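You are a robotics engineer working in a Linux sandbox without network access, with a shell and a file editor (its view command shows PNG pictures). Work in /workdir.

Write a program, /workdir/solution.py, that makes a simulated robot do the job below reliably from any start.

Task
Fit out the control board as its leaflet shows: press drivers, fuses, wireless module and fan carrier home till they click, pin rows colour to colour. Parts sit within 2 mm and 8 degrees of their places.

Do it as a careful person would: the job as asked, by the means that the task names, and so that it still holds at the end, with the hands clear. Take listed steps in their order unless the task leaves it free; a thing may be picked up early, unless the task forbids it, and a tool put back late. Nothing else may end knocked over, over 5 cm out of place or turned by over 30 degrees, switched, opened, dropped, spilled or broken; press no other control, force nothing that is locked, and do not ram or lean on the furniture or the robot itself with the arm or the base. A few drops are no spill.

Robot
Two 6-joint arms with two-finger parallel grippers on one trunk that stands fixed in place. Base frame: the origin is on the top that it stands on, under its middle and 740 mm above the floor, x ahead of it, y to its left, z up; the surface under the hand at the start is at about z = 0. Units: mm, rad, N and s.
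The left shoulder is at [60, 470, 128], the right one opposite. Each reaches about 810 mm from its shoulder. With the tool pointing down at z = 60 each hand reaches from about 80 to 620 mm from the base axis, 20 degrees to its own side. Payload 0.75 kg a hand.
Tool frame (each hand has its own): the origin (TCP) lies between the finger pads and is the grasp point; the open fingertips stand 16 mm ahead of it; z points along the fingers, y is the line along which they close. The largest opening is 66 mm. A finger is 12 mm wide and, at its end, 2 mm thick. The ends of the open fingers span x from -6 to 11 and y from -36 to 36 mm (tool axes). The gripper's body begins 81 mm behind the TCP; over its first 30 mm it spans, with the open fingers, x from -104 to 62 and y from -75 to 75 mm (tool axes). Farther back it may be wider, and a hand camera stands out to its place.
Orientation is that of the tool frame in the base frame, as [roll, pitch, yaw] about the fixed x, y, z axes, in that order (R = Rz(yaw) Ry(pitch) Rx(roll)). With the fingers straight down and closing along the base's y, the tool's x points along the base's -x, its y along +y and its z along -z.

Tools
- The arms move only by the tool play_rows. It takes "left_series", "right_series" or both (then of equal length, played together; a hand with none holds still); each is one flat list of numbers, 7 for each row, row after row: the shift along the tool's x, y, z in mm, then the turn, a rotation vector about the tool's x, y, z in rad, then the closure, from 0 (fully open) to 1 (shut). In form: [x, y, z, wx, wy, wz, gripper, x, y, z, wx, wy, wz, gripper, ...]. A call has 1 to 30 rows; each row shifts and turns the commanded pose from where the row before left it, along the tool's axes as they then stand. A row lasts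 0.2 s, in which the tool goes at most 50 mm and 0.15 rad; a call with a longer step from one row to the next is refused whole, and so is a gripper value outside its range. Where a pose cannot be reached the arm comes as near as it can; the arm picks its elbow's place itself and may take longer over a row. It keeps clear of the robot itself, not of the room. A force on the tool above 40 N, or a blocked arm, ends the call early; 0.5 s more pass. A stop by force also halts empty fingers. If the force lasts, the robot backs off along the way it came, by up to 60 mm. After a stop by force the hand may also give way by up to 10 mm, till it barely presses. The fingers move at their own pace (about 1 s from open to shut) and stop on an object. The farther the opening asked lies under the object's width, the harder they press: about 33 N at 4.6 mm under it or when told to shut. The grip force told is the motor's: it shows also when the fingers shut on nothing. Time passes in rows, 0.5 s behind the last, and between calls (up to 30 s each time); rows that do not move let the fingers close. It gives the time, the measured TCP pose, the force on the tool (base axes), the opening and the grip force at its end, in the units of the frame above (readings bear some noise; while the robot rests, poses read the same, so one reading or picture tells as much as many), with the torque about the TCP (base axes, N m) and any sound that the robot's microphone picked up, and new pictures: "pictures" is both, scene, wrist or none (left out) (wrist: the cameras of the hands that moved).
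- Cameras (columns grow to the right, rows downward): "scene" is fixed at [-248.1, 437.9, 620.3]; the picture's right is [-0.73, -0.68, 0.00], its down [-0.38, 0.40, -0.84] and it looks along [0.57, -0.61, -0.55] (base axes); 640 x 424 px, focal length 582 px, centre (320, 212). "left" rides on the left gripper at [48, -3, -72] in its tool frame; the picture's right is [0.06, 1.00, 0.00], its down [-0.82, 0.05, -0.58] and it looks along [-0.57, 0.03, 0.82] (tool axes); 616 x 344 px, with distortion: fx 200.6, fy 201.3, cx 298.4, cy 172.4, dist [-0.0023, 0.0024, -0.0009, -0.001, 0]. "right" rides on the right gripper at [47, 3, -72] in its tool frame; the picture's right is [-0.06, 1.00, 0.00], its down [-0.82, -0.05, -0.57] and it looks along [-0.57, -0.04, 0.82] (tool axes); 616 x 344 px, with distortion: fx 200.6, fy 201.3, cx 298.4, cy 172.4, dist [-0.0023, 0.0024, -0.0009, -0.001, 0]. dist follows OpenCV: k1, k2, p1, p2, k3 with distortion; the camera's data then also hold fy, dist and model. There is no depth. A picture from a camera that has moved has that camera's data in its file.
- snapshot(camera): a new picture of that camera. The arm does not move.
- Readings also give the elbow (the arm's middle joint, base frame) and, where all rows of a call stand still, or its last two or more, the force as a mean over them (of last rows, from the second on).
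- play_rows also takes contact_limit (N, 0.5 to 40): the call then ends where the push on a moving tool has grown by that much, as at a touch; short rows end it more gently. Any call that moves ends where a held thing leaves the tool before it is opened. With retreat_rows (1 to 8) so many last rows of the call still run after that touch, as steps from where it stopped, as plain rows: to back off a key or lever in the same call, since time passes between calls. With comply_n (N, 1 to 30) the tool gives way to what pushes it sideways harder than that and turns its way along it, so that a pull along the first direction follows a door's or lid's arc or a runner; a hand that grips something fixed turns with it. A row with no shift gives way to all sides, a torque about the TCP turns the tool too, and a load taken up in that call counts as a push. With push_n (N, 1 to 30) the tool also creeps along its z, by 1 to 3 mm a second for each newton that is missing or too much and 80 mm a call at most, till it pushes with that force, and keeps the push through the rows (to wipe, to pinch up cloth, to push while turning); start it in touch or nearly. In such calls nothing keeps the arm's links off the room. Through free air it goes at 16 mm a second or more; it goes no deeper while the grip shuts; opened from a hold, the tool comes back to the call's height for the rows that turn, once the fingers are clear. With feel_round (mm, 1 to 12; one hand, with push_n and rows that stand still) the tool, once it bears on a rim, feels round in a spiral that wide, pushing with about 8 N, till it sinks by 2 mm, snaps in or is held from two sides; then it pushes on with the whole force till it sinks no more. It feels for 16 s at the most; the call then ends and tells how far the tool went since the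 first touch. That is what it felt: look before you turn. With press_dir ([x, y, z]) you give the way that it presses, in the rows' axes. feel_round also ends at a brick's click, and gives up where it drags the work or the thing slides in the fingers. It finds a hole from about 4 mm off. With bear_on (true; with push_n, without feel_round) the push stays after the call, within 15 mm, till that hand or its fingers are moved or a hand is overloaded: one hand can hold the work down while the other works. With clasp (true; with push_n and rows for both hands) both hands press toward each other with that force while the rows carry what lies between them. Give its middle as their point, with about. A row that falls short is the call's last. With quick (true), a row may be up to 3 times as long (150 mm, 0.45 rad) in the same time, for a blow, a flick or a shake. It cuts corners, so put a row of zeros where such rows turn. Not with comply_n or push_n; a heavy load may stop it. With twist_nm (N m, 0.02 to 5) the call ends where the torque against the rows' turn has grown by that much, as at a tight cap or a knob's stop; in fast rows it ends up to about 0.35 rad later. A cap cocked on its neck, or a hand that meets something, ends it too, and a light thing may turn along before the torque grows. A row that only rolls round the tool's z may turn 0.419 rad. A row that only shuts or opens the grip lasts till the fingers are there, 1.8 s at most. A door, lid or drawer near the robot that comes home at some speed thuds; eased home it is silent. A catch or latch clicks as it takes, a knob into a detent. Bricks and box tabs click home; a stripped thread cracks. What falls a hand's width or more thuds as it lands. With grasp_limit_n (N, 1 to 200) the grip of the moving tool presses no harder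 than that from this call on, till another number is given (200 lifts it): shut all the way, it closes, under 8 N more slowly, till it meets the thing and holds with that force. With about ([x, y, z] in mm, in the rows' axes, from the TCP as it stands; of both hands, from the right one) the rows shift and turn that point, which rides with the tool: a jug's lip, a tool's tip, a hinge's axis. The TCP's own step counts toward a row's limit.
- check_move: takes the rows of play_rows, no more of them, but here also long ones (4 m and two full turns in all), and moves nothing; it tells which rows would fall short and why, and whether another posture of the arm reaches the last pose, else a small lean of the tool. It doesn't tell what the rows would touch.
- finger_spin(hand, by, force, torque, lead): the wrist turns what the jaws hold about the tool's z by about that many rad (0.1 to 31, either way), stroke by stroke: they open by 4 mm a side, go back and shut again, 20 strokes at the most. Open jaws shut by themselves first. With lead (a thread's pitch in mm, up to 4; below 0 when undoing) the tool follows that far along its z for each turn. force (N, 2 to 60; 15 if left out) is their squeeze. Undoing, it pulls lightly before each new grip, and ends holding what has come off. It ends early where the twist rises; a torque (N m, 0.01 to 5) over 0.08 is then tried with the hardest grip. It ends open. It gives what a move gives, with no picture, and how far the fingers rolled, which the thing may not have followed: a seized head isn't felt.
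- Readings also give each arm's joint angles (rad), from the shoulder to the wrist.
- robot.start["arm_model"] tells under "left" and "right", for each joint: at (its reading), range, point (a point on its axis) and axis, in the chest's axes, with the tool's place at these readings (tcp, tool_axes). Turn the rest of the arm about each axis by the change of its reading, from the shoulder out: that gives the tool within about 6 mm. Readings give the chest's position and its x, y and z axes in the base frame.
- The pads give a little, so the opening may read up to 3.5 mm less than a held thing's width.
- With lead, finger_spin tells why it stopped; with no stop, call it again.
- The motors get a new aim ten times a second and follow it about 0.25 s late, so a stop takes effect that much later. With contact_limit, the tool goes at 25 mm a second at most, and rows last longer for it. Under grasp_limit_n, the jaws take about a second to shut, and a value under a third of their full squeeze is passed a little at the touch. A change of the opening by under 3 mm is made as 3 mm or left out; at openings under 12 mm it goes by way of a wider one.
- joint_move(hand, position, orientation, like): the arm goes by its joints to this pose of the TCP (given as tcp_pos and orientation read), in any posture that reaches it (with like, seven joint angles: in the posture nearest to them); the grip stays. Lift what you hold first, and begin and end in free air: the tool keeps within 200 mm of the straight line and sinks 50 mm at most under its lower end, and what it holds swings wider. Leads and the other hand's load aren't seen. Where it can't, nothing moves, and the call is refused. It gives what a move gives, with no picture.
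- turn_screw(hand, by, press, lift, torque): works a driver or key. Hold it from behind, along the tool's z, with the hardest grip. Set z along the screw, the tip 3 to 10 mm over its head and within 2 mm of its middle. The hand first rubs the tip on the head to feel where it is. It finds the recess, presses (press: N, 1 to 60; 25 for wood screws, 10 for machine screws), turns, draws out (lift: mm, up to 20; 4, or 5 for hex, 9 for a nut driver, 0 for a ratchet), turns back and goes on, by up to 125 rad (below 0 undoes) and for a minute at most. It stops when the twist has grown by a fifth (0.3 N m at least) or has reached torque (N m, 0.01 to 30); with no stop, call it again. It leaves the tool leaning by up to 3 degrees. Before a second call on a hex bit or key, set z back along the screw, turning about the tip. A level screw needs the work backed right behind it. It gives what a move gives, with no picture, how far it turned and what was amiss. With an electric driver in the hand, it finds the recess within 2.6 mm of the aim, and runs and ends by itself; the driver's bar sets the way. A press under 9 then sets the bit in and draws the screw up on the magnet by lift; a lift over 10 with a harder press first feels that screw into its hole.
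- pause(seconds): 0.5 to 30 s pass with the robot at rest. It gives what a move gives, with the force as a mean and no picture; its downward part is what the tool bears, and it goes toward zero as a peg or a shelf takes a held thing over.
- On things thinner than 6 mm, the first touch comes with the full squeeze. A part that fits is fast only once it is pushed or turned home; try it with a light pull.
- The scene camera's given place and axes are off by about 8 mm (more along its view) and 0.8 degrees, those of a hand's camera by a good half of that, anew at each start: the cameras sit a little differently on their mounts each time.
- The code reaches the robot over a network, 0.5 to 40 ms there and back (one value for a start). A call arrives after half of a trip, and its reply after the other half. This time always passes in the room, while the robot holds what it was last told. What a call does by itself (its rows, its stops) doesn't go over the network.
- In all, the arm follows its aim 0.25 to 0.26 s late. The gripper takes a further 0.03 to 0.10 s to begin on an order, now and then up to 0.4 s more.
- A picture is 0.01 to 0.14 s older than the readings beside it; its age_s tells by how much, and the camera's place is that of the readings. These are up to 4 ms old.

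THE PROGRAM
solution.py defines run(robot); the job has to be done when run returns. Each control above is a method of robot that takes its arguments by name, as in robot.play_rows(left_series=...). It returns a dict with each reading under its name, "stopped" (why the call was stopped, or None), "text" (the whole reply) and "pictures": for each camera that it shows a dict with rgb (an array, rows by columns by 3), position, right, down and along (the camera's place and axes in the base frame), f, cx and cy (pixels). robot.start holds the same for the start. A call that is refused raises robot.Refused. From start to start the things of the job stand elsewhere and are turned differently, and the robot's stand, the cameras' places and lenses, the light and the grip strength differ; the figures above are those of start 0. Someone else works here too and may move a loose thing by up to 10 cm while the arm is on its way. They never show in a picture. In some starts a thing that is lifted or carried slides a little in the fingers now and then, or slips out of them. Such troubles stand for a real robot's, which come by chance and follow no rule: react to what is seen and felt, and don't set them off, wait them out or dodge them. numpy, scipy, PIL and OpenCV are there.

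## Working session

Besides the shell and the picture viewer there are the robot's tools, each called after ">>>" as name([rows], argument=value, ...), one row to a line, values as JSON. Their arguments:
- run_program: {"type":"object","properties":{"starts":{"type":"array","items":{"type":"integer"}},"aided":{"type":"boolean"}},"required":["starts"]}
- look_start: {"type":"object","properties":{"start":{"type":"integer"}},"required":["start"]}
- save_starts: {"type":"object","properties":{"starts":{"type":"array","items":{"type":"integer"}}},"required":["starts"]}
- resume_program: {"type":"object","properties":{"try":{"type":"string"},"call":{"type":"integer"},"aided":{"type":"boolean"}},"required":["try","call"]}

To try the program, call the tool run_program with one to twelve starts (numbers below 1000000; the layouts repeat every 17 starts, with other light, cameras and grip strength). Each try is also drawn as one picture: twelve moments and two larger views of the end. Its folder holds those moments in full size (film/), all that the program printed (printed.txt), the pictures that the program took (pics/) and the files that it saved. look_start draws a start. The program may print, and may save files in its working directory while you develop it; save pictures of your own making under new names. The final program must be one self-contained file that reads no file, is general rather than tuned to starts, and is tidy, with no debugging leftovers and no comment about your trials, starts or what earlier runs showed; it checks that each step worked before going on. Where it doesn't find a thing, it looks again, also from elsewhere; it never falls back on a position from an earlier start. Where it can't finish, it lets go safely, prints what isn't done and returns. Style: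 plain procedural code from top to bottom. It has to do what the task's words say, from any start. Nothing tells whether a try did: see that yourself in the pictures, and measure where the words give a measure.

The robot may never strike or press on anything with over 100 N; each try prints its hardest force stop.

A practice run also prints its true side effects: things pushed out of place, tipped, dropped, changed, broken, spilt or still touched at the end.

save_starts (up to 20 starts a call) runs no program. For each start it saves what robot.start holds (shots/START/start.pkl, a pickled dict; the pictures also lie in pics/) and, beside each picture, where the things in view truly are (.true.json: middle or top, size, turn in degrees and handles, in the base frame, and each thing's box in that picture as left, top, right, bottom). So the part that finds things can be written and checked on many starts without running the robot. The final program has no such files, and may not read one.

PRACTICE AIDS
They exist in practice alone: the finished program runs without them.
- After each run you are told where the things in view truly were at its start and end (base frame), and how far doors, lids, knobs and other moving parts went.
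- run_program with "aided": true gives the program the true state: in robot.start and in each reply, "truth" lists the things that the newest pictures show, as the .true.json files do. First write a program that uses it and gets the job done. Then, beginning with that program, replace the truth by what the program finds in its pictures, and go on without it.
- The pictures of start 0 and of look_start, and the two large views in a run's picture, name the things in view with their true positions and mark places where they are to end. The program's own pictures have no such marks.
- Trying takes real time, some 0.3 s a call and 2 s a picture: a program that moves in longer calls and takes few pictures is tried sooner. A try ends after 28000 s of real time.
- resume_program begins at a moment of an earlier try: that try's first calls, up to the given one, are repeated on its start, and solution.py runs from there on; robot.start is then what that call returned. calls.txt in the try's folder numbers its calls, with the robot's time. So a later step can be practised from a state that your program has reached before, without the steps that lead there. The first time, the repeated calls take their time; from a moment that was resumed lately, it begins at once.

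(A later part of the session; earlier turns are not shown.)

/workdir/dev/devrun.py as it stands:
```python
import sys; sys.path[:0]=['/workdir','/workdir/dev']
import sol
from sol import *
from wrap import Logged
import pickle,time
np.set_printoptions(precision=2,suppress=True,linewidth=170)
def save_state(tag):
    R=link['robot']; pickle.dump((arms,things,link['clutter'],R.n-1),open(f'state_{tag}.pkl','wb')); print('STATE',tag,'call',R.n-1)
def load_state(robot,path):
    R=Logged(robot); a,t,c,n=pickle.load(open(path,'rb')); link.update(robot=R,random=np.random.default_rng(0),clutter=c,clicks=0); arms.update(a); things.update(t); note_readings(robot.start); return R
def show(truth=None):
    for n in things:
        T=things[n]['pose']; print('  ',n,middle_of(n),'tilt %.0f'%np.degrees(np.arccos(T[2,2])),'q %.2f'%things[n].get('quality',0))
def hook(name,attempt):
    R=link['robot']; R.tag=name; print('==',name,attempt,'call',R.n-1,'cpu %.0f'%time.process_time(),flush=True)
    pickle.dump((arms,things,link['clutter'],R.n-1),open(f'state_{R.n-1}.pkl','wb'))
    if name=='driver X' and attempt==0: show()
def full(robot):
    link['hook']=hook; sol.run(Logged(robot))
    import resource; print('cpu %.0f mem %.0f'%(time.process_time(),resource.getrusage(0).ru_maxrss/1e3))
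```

```bash
cd /workdir; wc -l src/*.py; cat mk.sh; cat solution.py; cat src/a_base.py
```

```text
  340 src/a_base.py
  102 src/b_models.py
  220 src/c_see.py
  240 src/d_fit.py
  227 src/e_find.py
  129 src/f_plan.py
  100 src/g_survey.py
  384 src/h_work.py
 1742 total
cd /workdir; python - <<'P'
import glob
open('sol.py','w').write('\n\n'.join(open(f).read().rstrip('\n')+'\n' for f in sorted(glob.glob('src/[a-z]_*.py'))))
P
import sys; sys.path[:0]=['/workdir','/workdir/dev']
import devrun
def run(robot): devrun.full(robot)
"""Fit out the control board: four motor drivers, two fuses, wireless module, fan carrier.

Both wrist cameras find the things by comparing box models with the pictures. The bolted board
and tray serve to calibrate the arms. A part that lies on its side is picked by the left hand
and passed to the right one, which takes it from its top and presses it home.
"""
import itertools

import cv2
import numpy as np
from scipy.optimize import least_squares
from scipy.spatial.transform import Rotation

cv2.setNumThreads(1)

SIDE = {'left': 1.0, 'right': -1.0}
OTHER = {'left': 'right', 'right': 'left'}
UP = np.array([0.0, 0.0, 1.0])

link = {}       # the robot and the random numbers
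arms = {}       # by hand: commanded pose, readings, calibration, what it holds
things = {}     # by name: kind and pose in the base frame


class Setback(Exception):
    """A step did not work; the part is looked for again."""


# ---------------------------------------------------------------- poses

def rot(vector):
    return cv2.Rodrigues(np.asarray(vector, float))[0]


def turn(axis, degrees):
    return rot(np.radians(degrees) * np.eye(3)['xyz'.index(axis)])


def rotvec(R):
    return Rotation.from_matrix(R).as_rotvec()


def pose(R=None, p=(0, 0, 0)):
    T = np.eye(4)
    if R is not None:
        T[:3, :3] = R
    T[:3, 3] = p
    return T


def shift(x, y, z):
    return pose(None, (x, y, z))


def inv(T):
    return pose(T[:3, :3].T, -T[:3, :3].T @ T[:3, 3])


def apply(T, points):
    return np.asarray(points, float) @ T[:3, :3].T + T[:3, 3]


def nudge(T, step):
    """T moved by a shift and a rotation vector along its own axes."""
    return T @ pose(rot(step[3:]), step[:3])


def between(A, B):
    """The step that nudges A onto B."""
    D = inv(A) @ B
    return np.r_[D[:3, 3], rotvec(D[:3, :3])]


def apart(A, B):
    """Distance in mm and angle in degrees."""
    step = between(A, B)
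    return np.linalg.norm(step[:3]), np.degrees(np.linalg.norm(step[3:]))


def carry_step(T):
    """Matrix that turns a step of a frame into the step of the frame fixed to it at T."""
    R = T[:3, :3].T
    return np.block([[R, -R @ np.cross(np.eye(3), T[:3, 3])], [np.zeros((3, 3)), R]])


def unit(vector):
    return np.asarray(vector, float) / np.linalg.norm(vector)


def heading(azimuth, elevation):
    a, e = np.radians([azimuth, elevation])
    return np.array([np.cos(a) * np.cos(e), np.sin(a) * np.cos(e), np.sin(e)])


def axes(z, y):
    """Rotation with this z and, as near as may be, this y."""
    x = unit(np.cross(y, z))
    return np.array([x, np.cross(unit(z), x), unit(z)]).T


# ---------------------------------------------------------------- arms

JOINT_LOW = np.array([-2.0, -1.0, 0.3, -2.6, 0.25, -2.9])
JOINT_HIGH = np.array([2.6, 1.15, 2.75, 2.6, 2.1, 2.9])
FRICTION = np.array([3.5, 14.0, 8.0, 3.5, 3.5, 3.5]) / 1000     # rad that a joint trails its aim
QUARTER = pose(turn('y', 90))
TIP = shift(3.5, 0, 16)     # between the ends of the fingers


def forward(hand, q):
    s = -SIDE[hand]
    return (pose(rot([0, 0, s * q[0]]) @ rot([0, q[1], 0]), [60, -470 * s, 128])
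            @ pose(rot([0, q[2] - np.pi / 2, 0]) @ rot([s * q[3], 0, 0]), [59.55, 0, 300])
            @ pose(rot([0, q[4], 0]) @ rot([s * q[5], 0, 0]), [300, 0, 0])
            @ shift(199.8, 0, 0) @ QUARTER)


def backward(hand, T):
    """Joint angles, elbow up, that put the tool at T; beyond reach the arm is stretched out."""
    s = -SIDE[hand]
    wrist = T[:3, 3] - 199.8 * T[:3, 2] - [60, -470 * s, 128]
    swing, level = np.arctan2(wrist[1], wrist[0]), np.hypot(wrist[0], wrist[1])
    span, upper = np.linalg.norm(wrist), np.hypot(59.55, 300)
    rise = np.arctan2(wrist[2], level) + np.arccos(
        np.clip((upper ** 2 + span ** 2 - 300 ** 2) / (2 * upper * span), -1, 1))
    fall = np.arccos(np.clip((span ** 2 - upper ** 2 - 300 ** 2) / (2 * upper * 300), -1, 1)) - rise
    shoulder = np.pi / 2 - rise - np.arctan2(59.55, 300)
    R = (rot([0, 0, swing]) @ rot([0, fall, 0])).T @ T[:3, :3] @ QUARTER[:3, :3].T
    return np.array([s * swing, shoulder, fall - shoulder + np.pi / 2,
                     s * np.arctan2(R[1, 0], -R[2, 0]), np.arccos(np.clip(R[0, 0], -1, 1)),
                     s * np.arctan2(R[0, 1], R[0, 2])])


def tool_at(hand, q=None):
    """True pose of the tool at these readings, or at the latest ones."""
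    return forward(hand, (arms[hand]['q'] if q is None else q) + arms[hand]['offsets'])


def joints_for(hand, T):
    """The readings at which the tool truly is at T."""
    return backward(hand, T) - arms[hand]['offsets']


def joint_room(hand, T):
    """Distance in rad from the nearest joint limit; negative where T cannot be reached."""
    q = joints_for(hand, T)
    return min((q - JOINT_LOW).min(), (JOINT_HIGH - q).min())


def read_pose(reply, hand):
    return pose(Rotation.from_euler('xyz', reply[hand + '_orientation']).as_matrix(),
                reply[hand + '_tcp_pos'])


def note_readings(reply):
    for hand, arm in arms.items():
        arm['q'] = backward(hand, read_pose(reply, hand))
        arm['gap'] = reply[hand + '_finger_gap']
        arm['squeeze'] = reply[hand + '_gripper_force']
        arm['force'] = np.array(reply[hand + '_force'], float)


def play(hand, aims, pictures='none', **options):
    """Command one hand through these joint aims; returns the last reply."""
    arm = arms[hand]
    poses = [forward(hand, q) for q in aims]
    while True:
        batch, poses = poses[:30], poses[30:]
        rows = [np.r_[between(A, B), arm['grip']] for A, B in zip([arm['aim']] + batch, batch)]
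        try:
            reply = link['robot'].play_rows(**{hand + '_series': np.ravel(rows).tolist()},
                                            pictures='none' if poses else pictures, **options)
        except link['robot'].Refused as refusal:
            raise Setback(str(refusal))
        note_readings(reply)
        link['clicks'] += any(line.startswith('heard') and 'snap' in line for line in reply['text'].splitlines())
        if 'heard' in reply['text']: print('   HEARD', [l for l in reply['text'].splitlines() if 'heard' in l])  # DEBUG
        if reply['stopped']: print('   STOPPED', hand, reply['stopped'], arm['gap'], arm['force'])  # DEBUG
        distance, angle = apart(batch[-1], read_pose(reply, hand))
        lost = reply['stopped'] or 'push_n' in options or distance > 30 or angle > 8
        arm['aim'] = read_pose(reply, hand) if lost else batch[-1]
        if arm['holds'] and (arm['gap'] < 0.5 * arm['holds']['width'] or 'left the' in (reply['stopped'] or '')):
            arm['holds'] = None
            raise Setback('it slipped from the %s hand' % hand)
        if lost or not poses:
            return reply


def in_steps(hand, corners, pace):
    """Joint aims from the present one through these, in rows of at most pace mm."""
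    aims, q = [], backward(hand, arms[hand]['aim'])
    for goal in corners:
        count = 1
        while True:
            qs = np.linspace(q, goal, count + 1)
            poses = [forward(hand, each) for each in qs]
            worst = (np.array([apart(A, B) for A, B in zip(poses, poses[1:])]) / [pace, 8.0]).max()
            if worst <= 1:
                break
            count = max(count + 1, int(count * worst))
        aims += list(qs[1:])
        q = goal
    return aims


def lead(way):
    """How far each aim must lie ahead for the joints to go this way against their friction."""
    return FRICTION * np.clip(way / 0.002, -1, 1)


def swing(hand, stations, pace=42.0, **options):
    """Move by the joints through these readings; where they end corrects the notion of the aim."""
    arm, starts = arms[hand], [arms[hand]['q']] + stations
    aims = in_steps(hand, [b + lead(b - a) for a, b in zip(starts, stations)], pace)
    reply = play(hand, aims + aims[-1:], **options)
    if not reply['stopped']:
        moved = np.abs(starts[-1] - starts[-2]) > 2 * FRICTION
        arm['aim'] = forward(hand, backward(hand, arm['aim']) + 0.5 * moved * np.clip(arm['q'] - stations[-1], -0.04, 0.04))
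    return reply


def glide(hand, T, pace=15.0, **options):
    """Move the tool to T on a straight line."""
    A = tool_at(hand)
    step = between(A, T)
    count = int(np.ceil(max(np.linalg.norm(step[:3]) / 30, np.linalg.norm(step[3:]) / 0.15, 1)))
    return swing(hand, [joints_for(hand, nudge(A, step * (i + 1) / count)) for i in range(count)], pace, **options)


def settle(hand, T, within=0.8, lever=30.0):
    """Glide to T and make up for what is left without the shoulder's lift, which sticks the most.

    Errors of angle count as they would at the end of this lever."""
    def miss(q):
        return between(tool_at(hand, q) @ TIP, T @ TIP) * [1, 1, 1, lever, lever, lever]

    arm = arms[hand]
    glide(hand, T, 8)
    for _ in range(4):
        q, aim = arm['q'], backward(hand, arm['aim'])
        rates = np.array([miss(q) - miss(q + 1e-4 * each) for each in np.diag([1, 0, 1, 1, 1, 1])]).T / 1e-4
        way = np.linalg.solve(rates.T @ rates + 10 ** 2 * np.eye(6), rates.T @ miss(q))
        if np.linalg.norm(rates @ way) < within:
            return
        slack = np.clip(FRICTION - (aim - q) * np.sign(way), 0, 2 * FRICTION)
        play(hand, [aim + 0.8 * way + 0.6 * slack * np.clip(way / 0.002, -1, 1)])


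def stay(hand, rows=1, **options):
    return play(hand, [backward(hand, arms[hand]['aim'])] * rows, **options)


def open_to(hand, gap):
    """The fingers go to this gap during the next rows."""
    arms[hand]['grip'] = float(np.clip(1 - gap / 66.0, 0, 1))


def set_gap(hand, gap):
    open_to(hand, gap)
    stay(hand)


# ---------------------------------------------------------------- pictures

# Sections of a finger in the tool frame: z, the span in x, the span in y beyond half the gap.
FINGER = np.array([[16, -1.6, 8.5, 0.1, 1.5], [-24, -16.0, 16.4, 4.1, 19.7],
                   [-44, -23.2, 25.0, 6.1, 29.0], [-72, -33.3, 25.0, 8.9, 32.0]])


def finger_corners(gap, sign, margin=0.0):
    """Corners of the sections of one finger, grown by margin."""
    return np.array([[[x, sign * (gap / 2 + y), z + margin]
                      for x in (x0 - margin, x1 + margin) for y in (y0 - margin, y1 + margin)]
                     for z, x0, x1, y0, y1 in FINGER])


def view_from(reply, hand):
    """A picture without distortion, with the readings that go with it."""
    picture = reply['pictures'][hand]
    K = np.array([[picture['f'], 0, picture['cx']], [0, picture.get('fy', picture['f']), picture['cy']],
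                  [0, 0, 1.0]])
    maps = cv2.initUndistortRectifyMap(K, np.array(picture.get('dist', np.zeros(5)), float), None, K,
                                       picture['rgb'].shape[1::-1], cv2.CV_32FC1)
    rgb = cv2.remap(np.ascontiguousarray(picture['rgb']), *maps, cv2.INTER_CUBIC,
                    borderMode=cv2.BORDER_REPLICATE)
    return dict(hand=hand, rgb=rgb, K=K, q={h: arms[h]['q'] for h in arms},
                gap={h: arms[h]['gap'] for h in arms})


def snap(hand):
    return view_from(link['robot'].snapshot(camera=hand), hand)


def camera_of(view):
    hand = view['hand']
    return tool_at(hand, view['q'][hand]) @ arms[hand]['mount']


def pixels(K, points):
    depth = np.maximum(points[..., 2:], 3.0)
    return points[..., :2] / depth * [K[0, 0], K[1, 1]] + K[:2, 2]


def fill_hull(mask, K, points):
    points = points[points[:, 2] > 3]
    if len(points):
        outline = cv2.convexHull(np.clip(pixels(K, points) * 8, -3e4, 3e4).astype(np.int32))
        cv2.fillConvexPoly(mask, outline, 0, shift=3)


def unhidden(view):
    """1 where the fingers of neither hand are in the way; a finger behind what it holds hides nothing."""
    mask = np.ones(view['rgb'].shape[:2], np.uint8)
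    to_camera = inv(camera_of(view))
    for hand in arms:
        T = to_camera @ tool_at(hand, view['q'][hand])
        for sign in (1, -1):
            if hand == view['hand'] or not arms[hand]['holds'] or sign * inv(T)[1, 3] > -20:
                corners = apply(T, finger_corners(view['gap'][hand], sign, 0.8 if hand == view['hand'] else 1.5))
                for near, far in zip(corners, corners[1:]):
                    fill_hull(mask, view['K'], np.linspace(near, far, 8).reshape(-1, 3))
    return mask


def looking_at(hand, target, distance, azimuth, elevation, low=0.0):
    """Tool pose whose camera sees target from that side; low turns the view past it."""
    away = heading(azimuth, elevation)
    R = turn('z', azimuth + 180) @ turn('y', elevation - 55 - low) @ np.diag([-1.0, 1.0, -1.0])
    return pose(R, np.asarray(target) + distance * away - R @ arms[hand]['mount'][:3, 3])


def begin(robot):
    link.update(robot=robot, random=np.random.default_rng(0), clicks=0, clutter=np.zeros(MAP_SHAPE, np.float32))
    things.clear()
    for hand in SIDE:
        picture, tool = robot.start['pictures'][hand], read_pose(robot.start, hand)
        R = Rotation.from_matrix(np.array([picture['right'], picture['down'], picture['along']]).T)
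        mount = inv(tool) @ pose(R.as_matrix(), picture['position'])
        arms[hand] = dict(aim=tool, grip=0.0, offsets=np.zeros(6), mount=mount, holds=None)
    note_readings(robot.start)
```

```bash
cd /workdir; cat src/b_models.py src/c_see.py
```

```text
# ---------------------------------------------------------------- what the things look like

(TABLE, ORANGE, GREEN, RED, BLACK, WHITE, YELLOW, PINK, BLUE, GOLD, NAVY, STEEL, BRASS, ANY) = range(14)

# Colour against that of the table, least and most brightness of a face, spread of the hue.
COLOURS = np.array([
    [1.00, 1.00, 1.00, 0.45, 1.20, 0.035], [1.58, 0.78, 0.36, 0.28, 1.40, 0.11],
    [0.38, 0.62, 0.44, 0.40, 2.00, 0.12], [1.45, 0.42, 0.41, 0.22, 1.60, 0.14],
    [0.43, 0.39, 0.38, 0.20, 1.45, 0.09], [1.85, 1.72, 1.58, 0.33, 1.40, 0.05],
    [1.62, 1.25, 0.33, 0.35, 1.40, 0.10], [1.50, 0.95, 1.05, 0.25, 1.40, 0.08],
    [0.27, 0.56, 1.06, 0.30, 1.80, 0.13], [1.25, 0.86, 0.17, 0.30, 1.80, 0.12],
    [0.35, 0.41, 0.66, 0.35, 1.50, 0.10], [1.15, 1.09, 1.05, 0.45, 2.00, 0.05],
    [1.00, 0.84, 0.60, 0.30, 1.90, 0.12]])

# The leaflet's order: each part's kind and the place of its underside on the board.
SOCKET_TOP = 20.7
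JOBS = {'driver X': ('blue', 17.6, 51, SOCKET_TOP), 'driver Y': ('blue', 17.6, 17, SOCKET_TOP),
        'driver Z': ('blue', 17.6, -17, SOCKET_TOP), 'driver E': ('gold', 17.6, -51, SOCKET_TOP),
        '10 A fuse': ('red', -27.3, 52.05, 20.55), '20 A fuse': ('yellow', -27.3, 16, 20.55),
        'wireless module': ('module', -26.3, -46.1, SOCKET_TOP), 'fan carrier': ('carrier', 17.55, 0, 16.5)}


def blocks(colour, xs, ys, length, width, z0, z1):
    """A group of equal boxes, one at each x and y."""
    return [[x - length / 2, y - width / 2, z0, x + length / 2, y + width / 2, z1, colour]
            for x in np.atleast_1d(xs) for y in np.atleast_1d(ys)]


def spaced(count, pitch):
    return (np.arange(count) - (count - 1) / 2) * pitch


def both(a):
    return np.array([-a, a])


def header(colour, x, ys, length, width, pins, rows):
    """Sockets with a coloured and a black row of holes."""
    ys = np.atleast_1d(ys)
    return [blocks(colour, x, ys + width / 4, length, width / 2, 11.9, SOCKET_TOP),
            blocks(BLACK, x, ys - width / 4, length, width / 2, 11.9, SOCKET_TOP),
            blocks(BLACK, x + spaced(pins, 2.54), ys + rows / 2, 2.0, 2.0, SOCKET_TOP, SOCKET_TOP + 0.02)]


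def board_shape():
    groups = [blocks(ORANGE, -0.8, 0, 111.4, 188.4, 0, 3.7), blocks(GREEN, 0, 0, 100.4, 144.2, 10.3, 11.9),
              blocks(BLACK, 0, 0, 97.4, 141.2, 3.7, 10.3), blocks(WHITE, 42.6, spaced(4, 34), 6.3, 13.3, 11.9, 19.1),
              blocks(BLACK, -24.5, -15, 13.8, 13.8, 11.9, 13.8)]
    groups += header(RED, 17.6, spaced(4, 34), 24.6, 19.4, 8, 12.7) + header(WHITE, -26.3, -46.1, 29.7, 24.5, 10, 17.8)
    for colour, y in ((RED, 52.05), (YELLOW, 16.0)):
        groups += [blocks(colour, -27.3, y, 10.1, 23.1, 11.9, 20.55),
                   blocks(BLACK, -27.3, y + both(4.6), 1.8, 5.95, 20.55, 20.57)]
    for y in both(1):
        groups += [blocks(ORANGE, 17.6, 83.9 * y, 48.2, 16, 3.7, 16.5), blocks(ORANGE, 0, 104.5 * y, 23.8, 23.8, 0, 3.7),
                   blocks(BLACK, 17.55 + both(14), 84 * y, 5.75, 5.75, 16.5, 16.52)]
    return groups


def tray_shape():
    ys = spaced(4, 45)
    return ([blocks(BLACK, 0.1, 0, 93.6, 171.4, 0, 5)] + [blocks(PINK, 26, y, 34, 30, 5, 14) for y in ys]
            + [blocks(PINK, -26, y, 34, 30, 5, 14) for y in ys[1:]]
            + [blocks(BLACK, 26, np.add.outer(ys, both(6.35)).ravel(), 20.9, 2.6, 14, 14.02),
               blocks(BLACK, -26, ys[1] + both(8.9), 25.9, 2.6, 14, 14.02),
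               blocks(BLACK, -26, np.add.outer(ys[2:], both(4.6)).ravel(), 2.4, 6.6, 14, 14.02)])


def driver_shape(sink, plate):
    return [blocks(RED, 0, 6.35, 20.3, 2.5, 0, 2.35), blocks(BLACK, 0, -6.35, 20.3, 2.5, 0, 2.35),
            blocks(plate, 0, 0, 20.3, 15.3, 2.35, 3.95), blocks(BLACK, 0, 0, 9, 9, 3.95, 5.05),
            blocks(sink, 0, 0, 14.9, 11.2, 5.05, 16.9), blocks(sink, 0, spaced(4, 2.25), 14.94, 1.4, 6.9, 16.92),
            blocks(BRASS, spaced(8, 2.54), both(6.35), 1.1, 1.1, -6, 0)]


def module_shape():
    return [blocks(WHITE, 0, 8.9, 25.4, 2.3, 0, 2.8), blocks(BLACK, 0, -8.9, 25.4, 2.3, 0, 2.8),
            blocks(NAVY, 0, 0, 25.4, 20.2, 2.8, 4.4), blocks(WHITE, 0, 8.9, 25.4, 2.35, 4.4, 4.95),
            blocks(BLACK, 0, -8.9, 25.4, 2.35, 4.4, 4.95), blocks(STEEL, -3.2, 0, 16, 13.6, 4.4, 8.35),
            blocks(STEEL, 9.1, 0, 5.5, 14, 4.4, 4.45), blocks(BRASS, spaced(10, 2.54), both(8.9), 0.7, 0.7, -6, 0)]


def fuse_shape(colour):
    return [blocks(colour, 0, 0, 4.85, 19, 0, 12.15), blocks(STEEL, 0, both(4.6), 1.1, 5.4, -6.3, 0)]


def carrier_shape():
    return [blocks(WHITE, 0, 0, 43.8, 180, 26, 30), blocks(WHITE, 0, both(84.1), 43, 11.8, 0, 26),
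            blocks(BLACK, 0, 0, 39.8, 39.8, 30, 39.6), blocks(WHITE, both(14), both(84), 4.6, 4.6, -8, 0)]


def extruder_shape():
    return [blocks(ANY, 0, 0, 84, 164, 0, 80), blocks(ANY, 0, 0, 40, 120, 80, 106)]


def nuts_shape():
    """The extruder's cover nuts, by which it is found, over a point of its foot."""
    return [blocks(YELLOW, 0, both(45), 19, 19, 90, 104), blocks(STEEL, 0, 0, 1, 1, 0, 1)]


def leaflet_shape():
    """A sheet that leans back on its stand, as a flight of steps."""
    return [[[0.5 * z, -210, z, 190, 210, z + 12, ANY] for z in range(0, 264, 12)]]
# ---------------------------------------------------------------- models

CORNERS = np.array(list(itertools.product((0, 1), repeat=3)))
DIRECTIONS = np.array([heading(137.508 * i, np.degrees(np.arcsin((i + 0.5) / 40 - 1))) for i in range(80)])
models = {}


def corners_of(boxes):
    return boxes[:, None, :3] * (1 - CORNERS) + boxes[:, None, 3:6] * CORNERS


def surface_points(boxes, count):
    """Evenly spread points on the boxes: place, normal and colour."""
    sizes = boxes[:, 3:6] - boxes[:, :3]
    areas = sizes.prod(1)[:, None] / sizes
    counts = np.diff(np.round(np.r_[0, np.cumsum(np.repeat(areas, 2))] * count / areas.sum() / 2))
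    rows = []
    for (box, k, side), n in zip(itertools.product(boxes, range(3), (0, 1)), counts.astype(int)):
        i = np.arange(n) + 0.5
        part = np.roll(np.c_[np.full(n, side), i / max(n, 1), (i * 0.618034) % 1], k, axis=1)
        normal = np.eye(3)[k] * (2 * side - 1)
        rows.append(np.c_[box[:3] + part * (box[3:6] - box[:3]) + 0.005 * normal,
                          np.tile(np.r_[normal, box[6]], (n, 1))])
    return np.vstack(rows), 2 * areas.sum() / count


def box_model(groups):
    boxes = np.array([box for group in groups for box in group], float)
    group = np.repeat(np.arange(len(groups)), [len(g) for g in groups])
    low, high = boxes[:, :3].min(0), boxes[:, 3:6].max(0)
    return dict(boxes=boxes, group=np.r_[0, (3 * group[:, None] + [1, 2, 3]).ravel()],
                middle=(low + high) / 2, radius=np.linalg.norm(high - low) / 2, pins=-low[2])


def build_model(groups, count, **facts):
    """Boxes, and surface points with the directions from which each is seen."""
    model = dict(box_model(groups), **facts)
    boxes = model['boxes']
    corners = corners_of(boxes).reshape(-1, 3)
    model['hull'] = corners[np.unique((corners @ DIRECTIONS.T).argmax(0))]
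    points, area = surface_points(boxes, count)
    seen = []
    for d in DIRECTIONS + 1e-4:
        a, b = (boxes[:, :3] - points[:, None, :3]) / d, (boxes[:, 3:6] - points[:, None, :3]) / d
        enter, leave = np.minimum(a, b).max(2), np.maximum(a, b).min(2)
        seen.append(~((enter < leave) & (leave > 0)).any(1) | (points[:, 3:6] @ d < 0))
    keep = (np.array(seen) & (DIRECTIONS @ points[:, 3:6].T > 0)).any(0)
    model.update(points=points[keep, :3].astype(np.float32), normals=points[keep, 3:6].astype(np.float32),
                 colours=points[keep, 6].astype(int), seen=np.array(seen, np.float32)[:, keep] * area)
    return model


def build_models():
    """All kinds of things; rests are the ways in which a loose one may lie, each with its odds."""
    def tumbled(side, end, odds):
        return dict(rests=[turn('x', a) for a in (0, side, -side, 180)] + [turn('y', a) for a in both(end)], odds=odds)

    driver = tumbled(101, 102, [0.97, 1, 1, 0.97, 0.9, 0.9])
    fuse = dict(rests=[turn('y', 90), turn('y', -90), turn('x', 90), turn('x', -90), turn('x', 180), np.eye(3)],
                odds=[1, 1, 0.9, 0.9, 0.9, 0.85])
    models.update(board=build_model(board_shape(), 3000), tray=build_model(tray_shape(), 3000),
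                  blue=build_model(driver_shape(BLUE, WHITE), 1100, **driver),
                  gold=build_model(driver_shape(GOLD, BLACK), 1100, **driver),
                  module=build_model(module_shape(), 1100, **tumbled(88, 88, [1, 0.9, 0.9, 0.95, 0.85, 0.85])),
                  red=build_model(fuse_shape(RED), 500, **fuse), yellow=build_model(fuse_shape(YELLOW), 500, **fuse),
                  carrier=build_model(carrier_shape(), 1200, rests=[np.eye(3)]),
                  extruder=build_model(extruder_shape(), 100), nuts=build_model(nuts_shape(), 2400),
                  leaflet=build_model(leaflet_shape(), 14000))


def window(view, model, T, pad):
    """The part of the picture that the model covers at T (camera frame)."""
    uv = pixels(view['K'], apply(T, corners_of(model['boxes']).reshape(-1, 3)))
    size = view['rgb'].shape[1::-1]
    return np.r_[np.clip(uv.min(0) - pad, 0, size), np.clip(uv.max(0) + pad + 1, 0, size)].astype(int)


def rays(view, win, fine):
    K = view['K']
    u, v = (win[k] - 0.5 + (np.arange((win[k + 2] - win[k]) * fine) + 0.5) / fine for k in (0, 1))
    x, y = np.meshgrid((u - K[0, 2]) / K[0, 0], (v - K[1, 2]) / K[1, 1])
    return np.dstack([x, y, np.ones_like(x)]).astype(np.float32)


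def render(view, model, T, win, fine):
    """Face numbers (0 for none) and depths of the model at T (camera frame)."""
    boxes = model['boxes']
    inverse = [1 / (c + np.float32(1e-9))
               for c in cv2.split(cv2.transform(rays(view, win, fine), T[:3, :3].T.astype(np.float32)))]
    corners = apply(T, corners_of(boxes))
    uv = (pixels(view['K'], corners) - win[:2] + 0.5) * fine
    low, high = np.maximum(uv.min(1) - 1, 0).astype(int), np.maximum(uv.max(1) + 2, 0).astype(int)
    sides = (boxes[:, :6] - np.tile(inv(T)[:3, 3], 2)).astype(np.float32)
    face, depth = np.zeros(inverse[0].shape, np.int32), np.full(inverse[0].shape, 1e4, np.float32)
    for i in np.nonzero(corners[..., 2].min(1) > 3)[0]:
        part = np.s_[low[i, 1]:high[i, 1], low[i, 0]:high[i, 0]]
        a, b = ([sides[i, k + j] * inverse[k][part] for k in range(3)] for j in (0, 3))
        enter = [np.minimum(a[k], b[k]) for k in range(3)]
        near = np.maximum(np.maximum(enter[0], enter[1]), enter[2])
        far = np.minimum(np.minimum(np.maximum(a[0], b[0]), np.maximum(a[1], b[1])), np.maximum(a[2], b[2]))
        hit = (near < far) & (near < depth[part])
        np.copyto(depth[part], near, where=hit)
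        np.copyto(face[part], 3 * i + np.where(near == enter[2], 3, 1 + (near == enter[1])), where=hit,
                  casting='unsafe')
    return face, depth


def blur(image, sigma):
    return cv2.GaussianBlur(image, (0, 0), sigma) if sigma > 0 else image


# ---------------------------------------------------------------- colours

def hue_and_light(rgb):
    logs = np.log(rgb + np.float32(0.06))
    return (np.stack([logs[..., 0] - logs[..., 2], logs[..., 1] - (logs[..., 0] + logs[..., 2]) / 2], -1),
            np.log(rgb.mean(-1) + np.float32(0.06)))


def table_colour(views):
    """The most common colour of the table top in these pictures."""
    samples = []
    for view in views:
        C = camera_of(view)
        d = rays(view, whole(view), 1)[::4, ::4] @ C[:3, :3].T
        P = C[:3, 3] + d * C[2, 3] / np.maximum(-d[..., 2:], 1e-3)
        samples.append(view['rgb'][::4, ::4][(unhidden(view)[::4, ::4] > 0) & (np.abs(P[..., 0] - 250) < 180)
                                             & (np.abs(P[..., 1]) < 400)])
    samples = np.vstack(samples).astype(np.float32)
    for _ in range(3):
        middle = np.median(samples, axis=0)
        samples = samples[np.linalg.norm(hue_and_light(samples / middle)[0], axis=1) < 0.1]
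    return middle


def cut(image, win):
    return image[win[1]:win[3], win[0]:win[2]]


def lighting(view):
    """How brightly the table is lit around each pixel."""
    if 'light' not in view:
        rgb = view['rgb'][2::4, 2::4] / arms[view['hand']]['table']
        hue, light = hue_and_light(rgb)
        table = (np.linalg.norm(hue, axis=2) < 0.05) & (np.abs(light + 0.05) < 0.55) & (unhidden(view)[2::4, 2::4] > 0)
        sums = np.dstack([table * rgb.mean(2), table]).astype(np.float32)
        sums = blur(sums, 5) + 0.1 * sums.mean((0, 1)) + 0.003
        view['light'] = sums[..., 0] / sums[..., 1]
    return cv2.resize(view['light'], view['rgb'].shape[1::-1])


def likeness(view, win):
    """How much each pixel looks like each of the colours, from 0 to 1."""
    rgb = blur(cut(view['rgb'], win).astype(np.float32), 0.5) / arms[view['hand']]['table']
    rgb /= cut(lighting(view), win)[..., None]
    hue, light = hue_and_light(rgb)
    u, v = cv2.split(hue)
    maps = []
    for row in COLOURS.astype(np.float32):
        own = hue_and_light(row[:3])[0]
        darkest, brightest = hue_and_light(row[3:5, None] * row[:3])[1]
        along = np.clip((u * own[0] + v * own[1]) / (own @ own), 0.6, 1.35) if own @ own > 0.16 else 1
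        off = ((u - along * own[0]) ** 2 + (v - along * own[1]) ** 2) / row[5] ** 2
        off = 1 + (off + ((light - np.clip(light, darkest, brightest)) / 0.12) ** 2) / 6
        maps.append(1 / (off * off * off))
    return np.array(maps, np.float32)


def whole(view):
    return np.r_[0, 0, view['rgb'].shape[1::-1]]


def halved(view):
    K = np.array([[0.5, 0, -0.25], [0, 0.5, -0.25], [0, 0, 1]]) @ view['K']
    return dict(view, rgb=cv2.resize(view['rgb'], None, fx=0.5, fy=0.5, interpolation=cv2.INTER_AREA), K=K)


def model_of(name):
    return models[things[name]['kind']]


def backdrop(view, win, known):
    """Colours of the known things, the table being all else."""
    colour, depth = np.full((win[3] - win[1], win[2] - win[0]), TABLE), np.float32(1e4)
    for name in known:
        face, near = render(view, model_of(name), inv(camera_of(view)) @ things[name]['pose'], win, 1)
        colour = np.where(near < depth, model_of(name)['boxes'][(face - 1) // 3, 6].astype(int), colour)
        depth = np.minimum(depth, near)
    return colour


def usualness(like, colour):
    """How well the colours that are expected, give or take two pixels, explain each pixel."""
    usual = (colour == ANY).astype(np.float32)
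    for k in np.setdiff1d(colour, [ANY]):
        usual = np.maximum(usual, like[k] * cv2.dilate((colour == k).astype(np.uint8), np.ones((5, 5), np.uint8)))
    return usual


def clue_from(view, win, known=()):
    """For each colour, how much better it explains each pixel than the known things do."""
    like = likeness(view, win)
    usual = usualness(like, backdrop(view, win, known))
    free = cut(unhidden(view), win).astype(np.float32)
    free[[0, -1]] = free[:, [0, -1]] = 0
    maps = (1 - usual) * (1.2 * like + 0.2 - 0.5 * like.max(0)) - 0.9 * usual * (1 - like)
    maps = np.vstack([[usual - 1], maps[1:], [1 - 4 * usual]]) * free
    K = view['K'] - np.c_[np.zeros((3, 2)), [win[0], win[1], 0]]
    return dict(K=K, to_camera=inv(camera_of(view)), free=free, maps=maps, soft=0, softened=maps)


def clues_around(views, point, radius, known):
    """Clues from those pictures that show this place."""
    clues, ball = [], dict(boxes=np.r_[[-radius] * 3, [radius] * 3][None])
    for view in views:
        middle = apply(inv(camera_of(view)), point)
        win = window(view, ball, shift(*middle), 0)
        if middle[2] > 30 and min(win[2:] - win[:2]) > 12:
            clues.append(clue_from(view, win, known))
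    return clues
```

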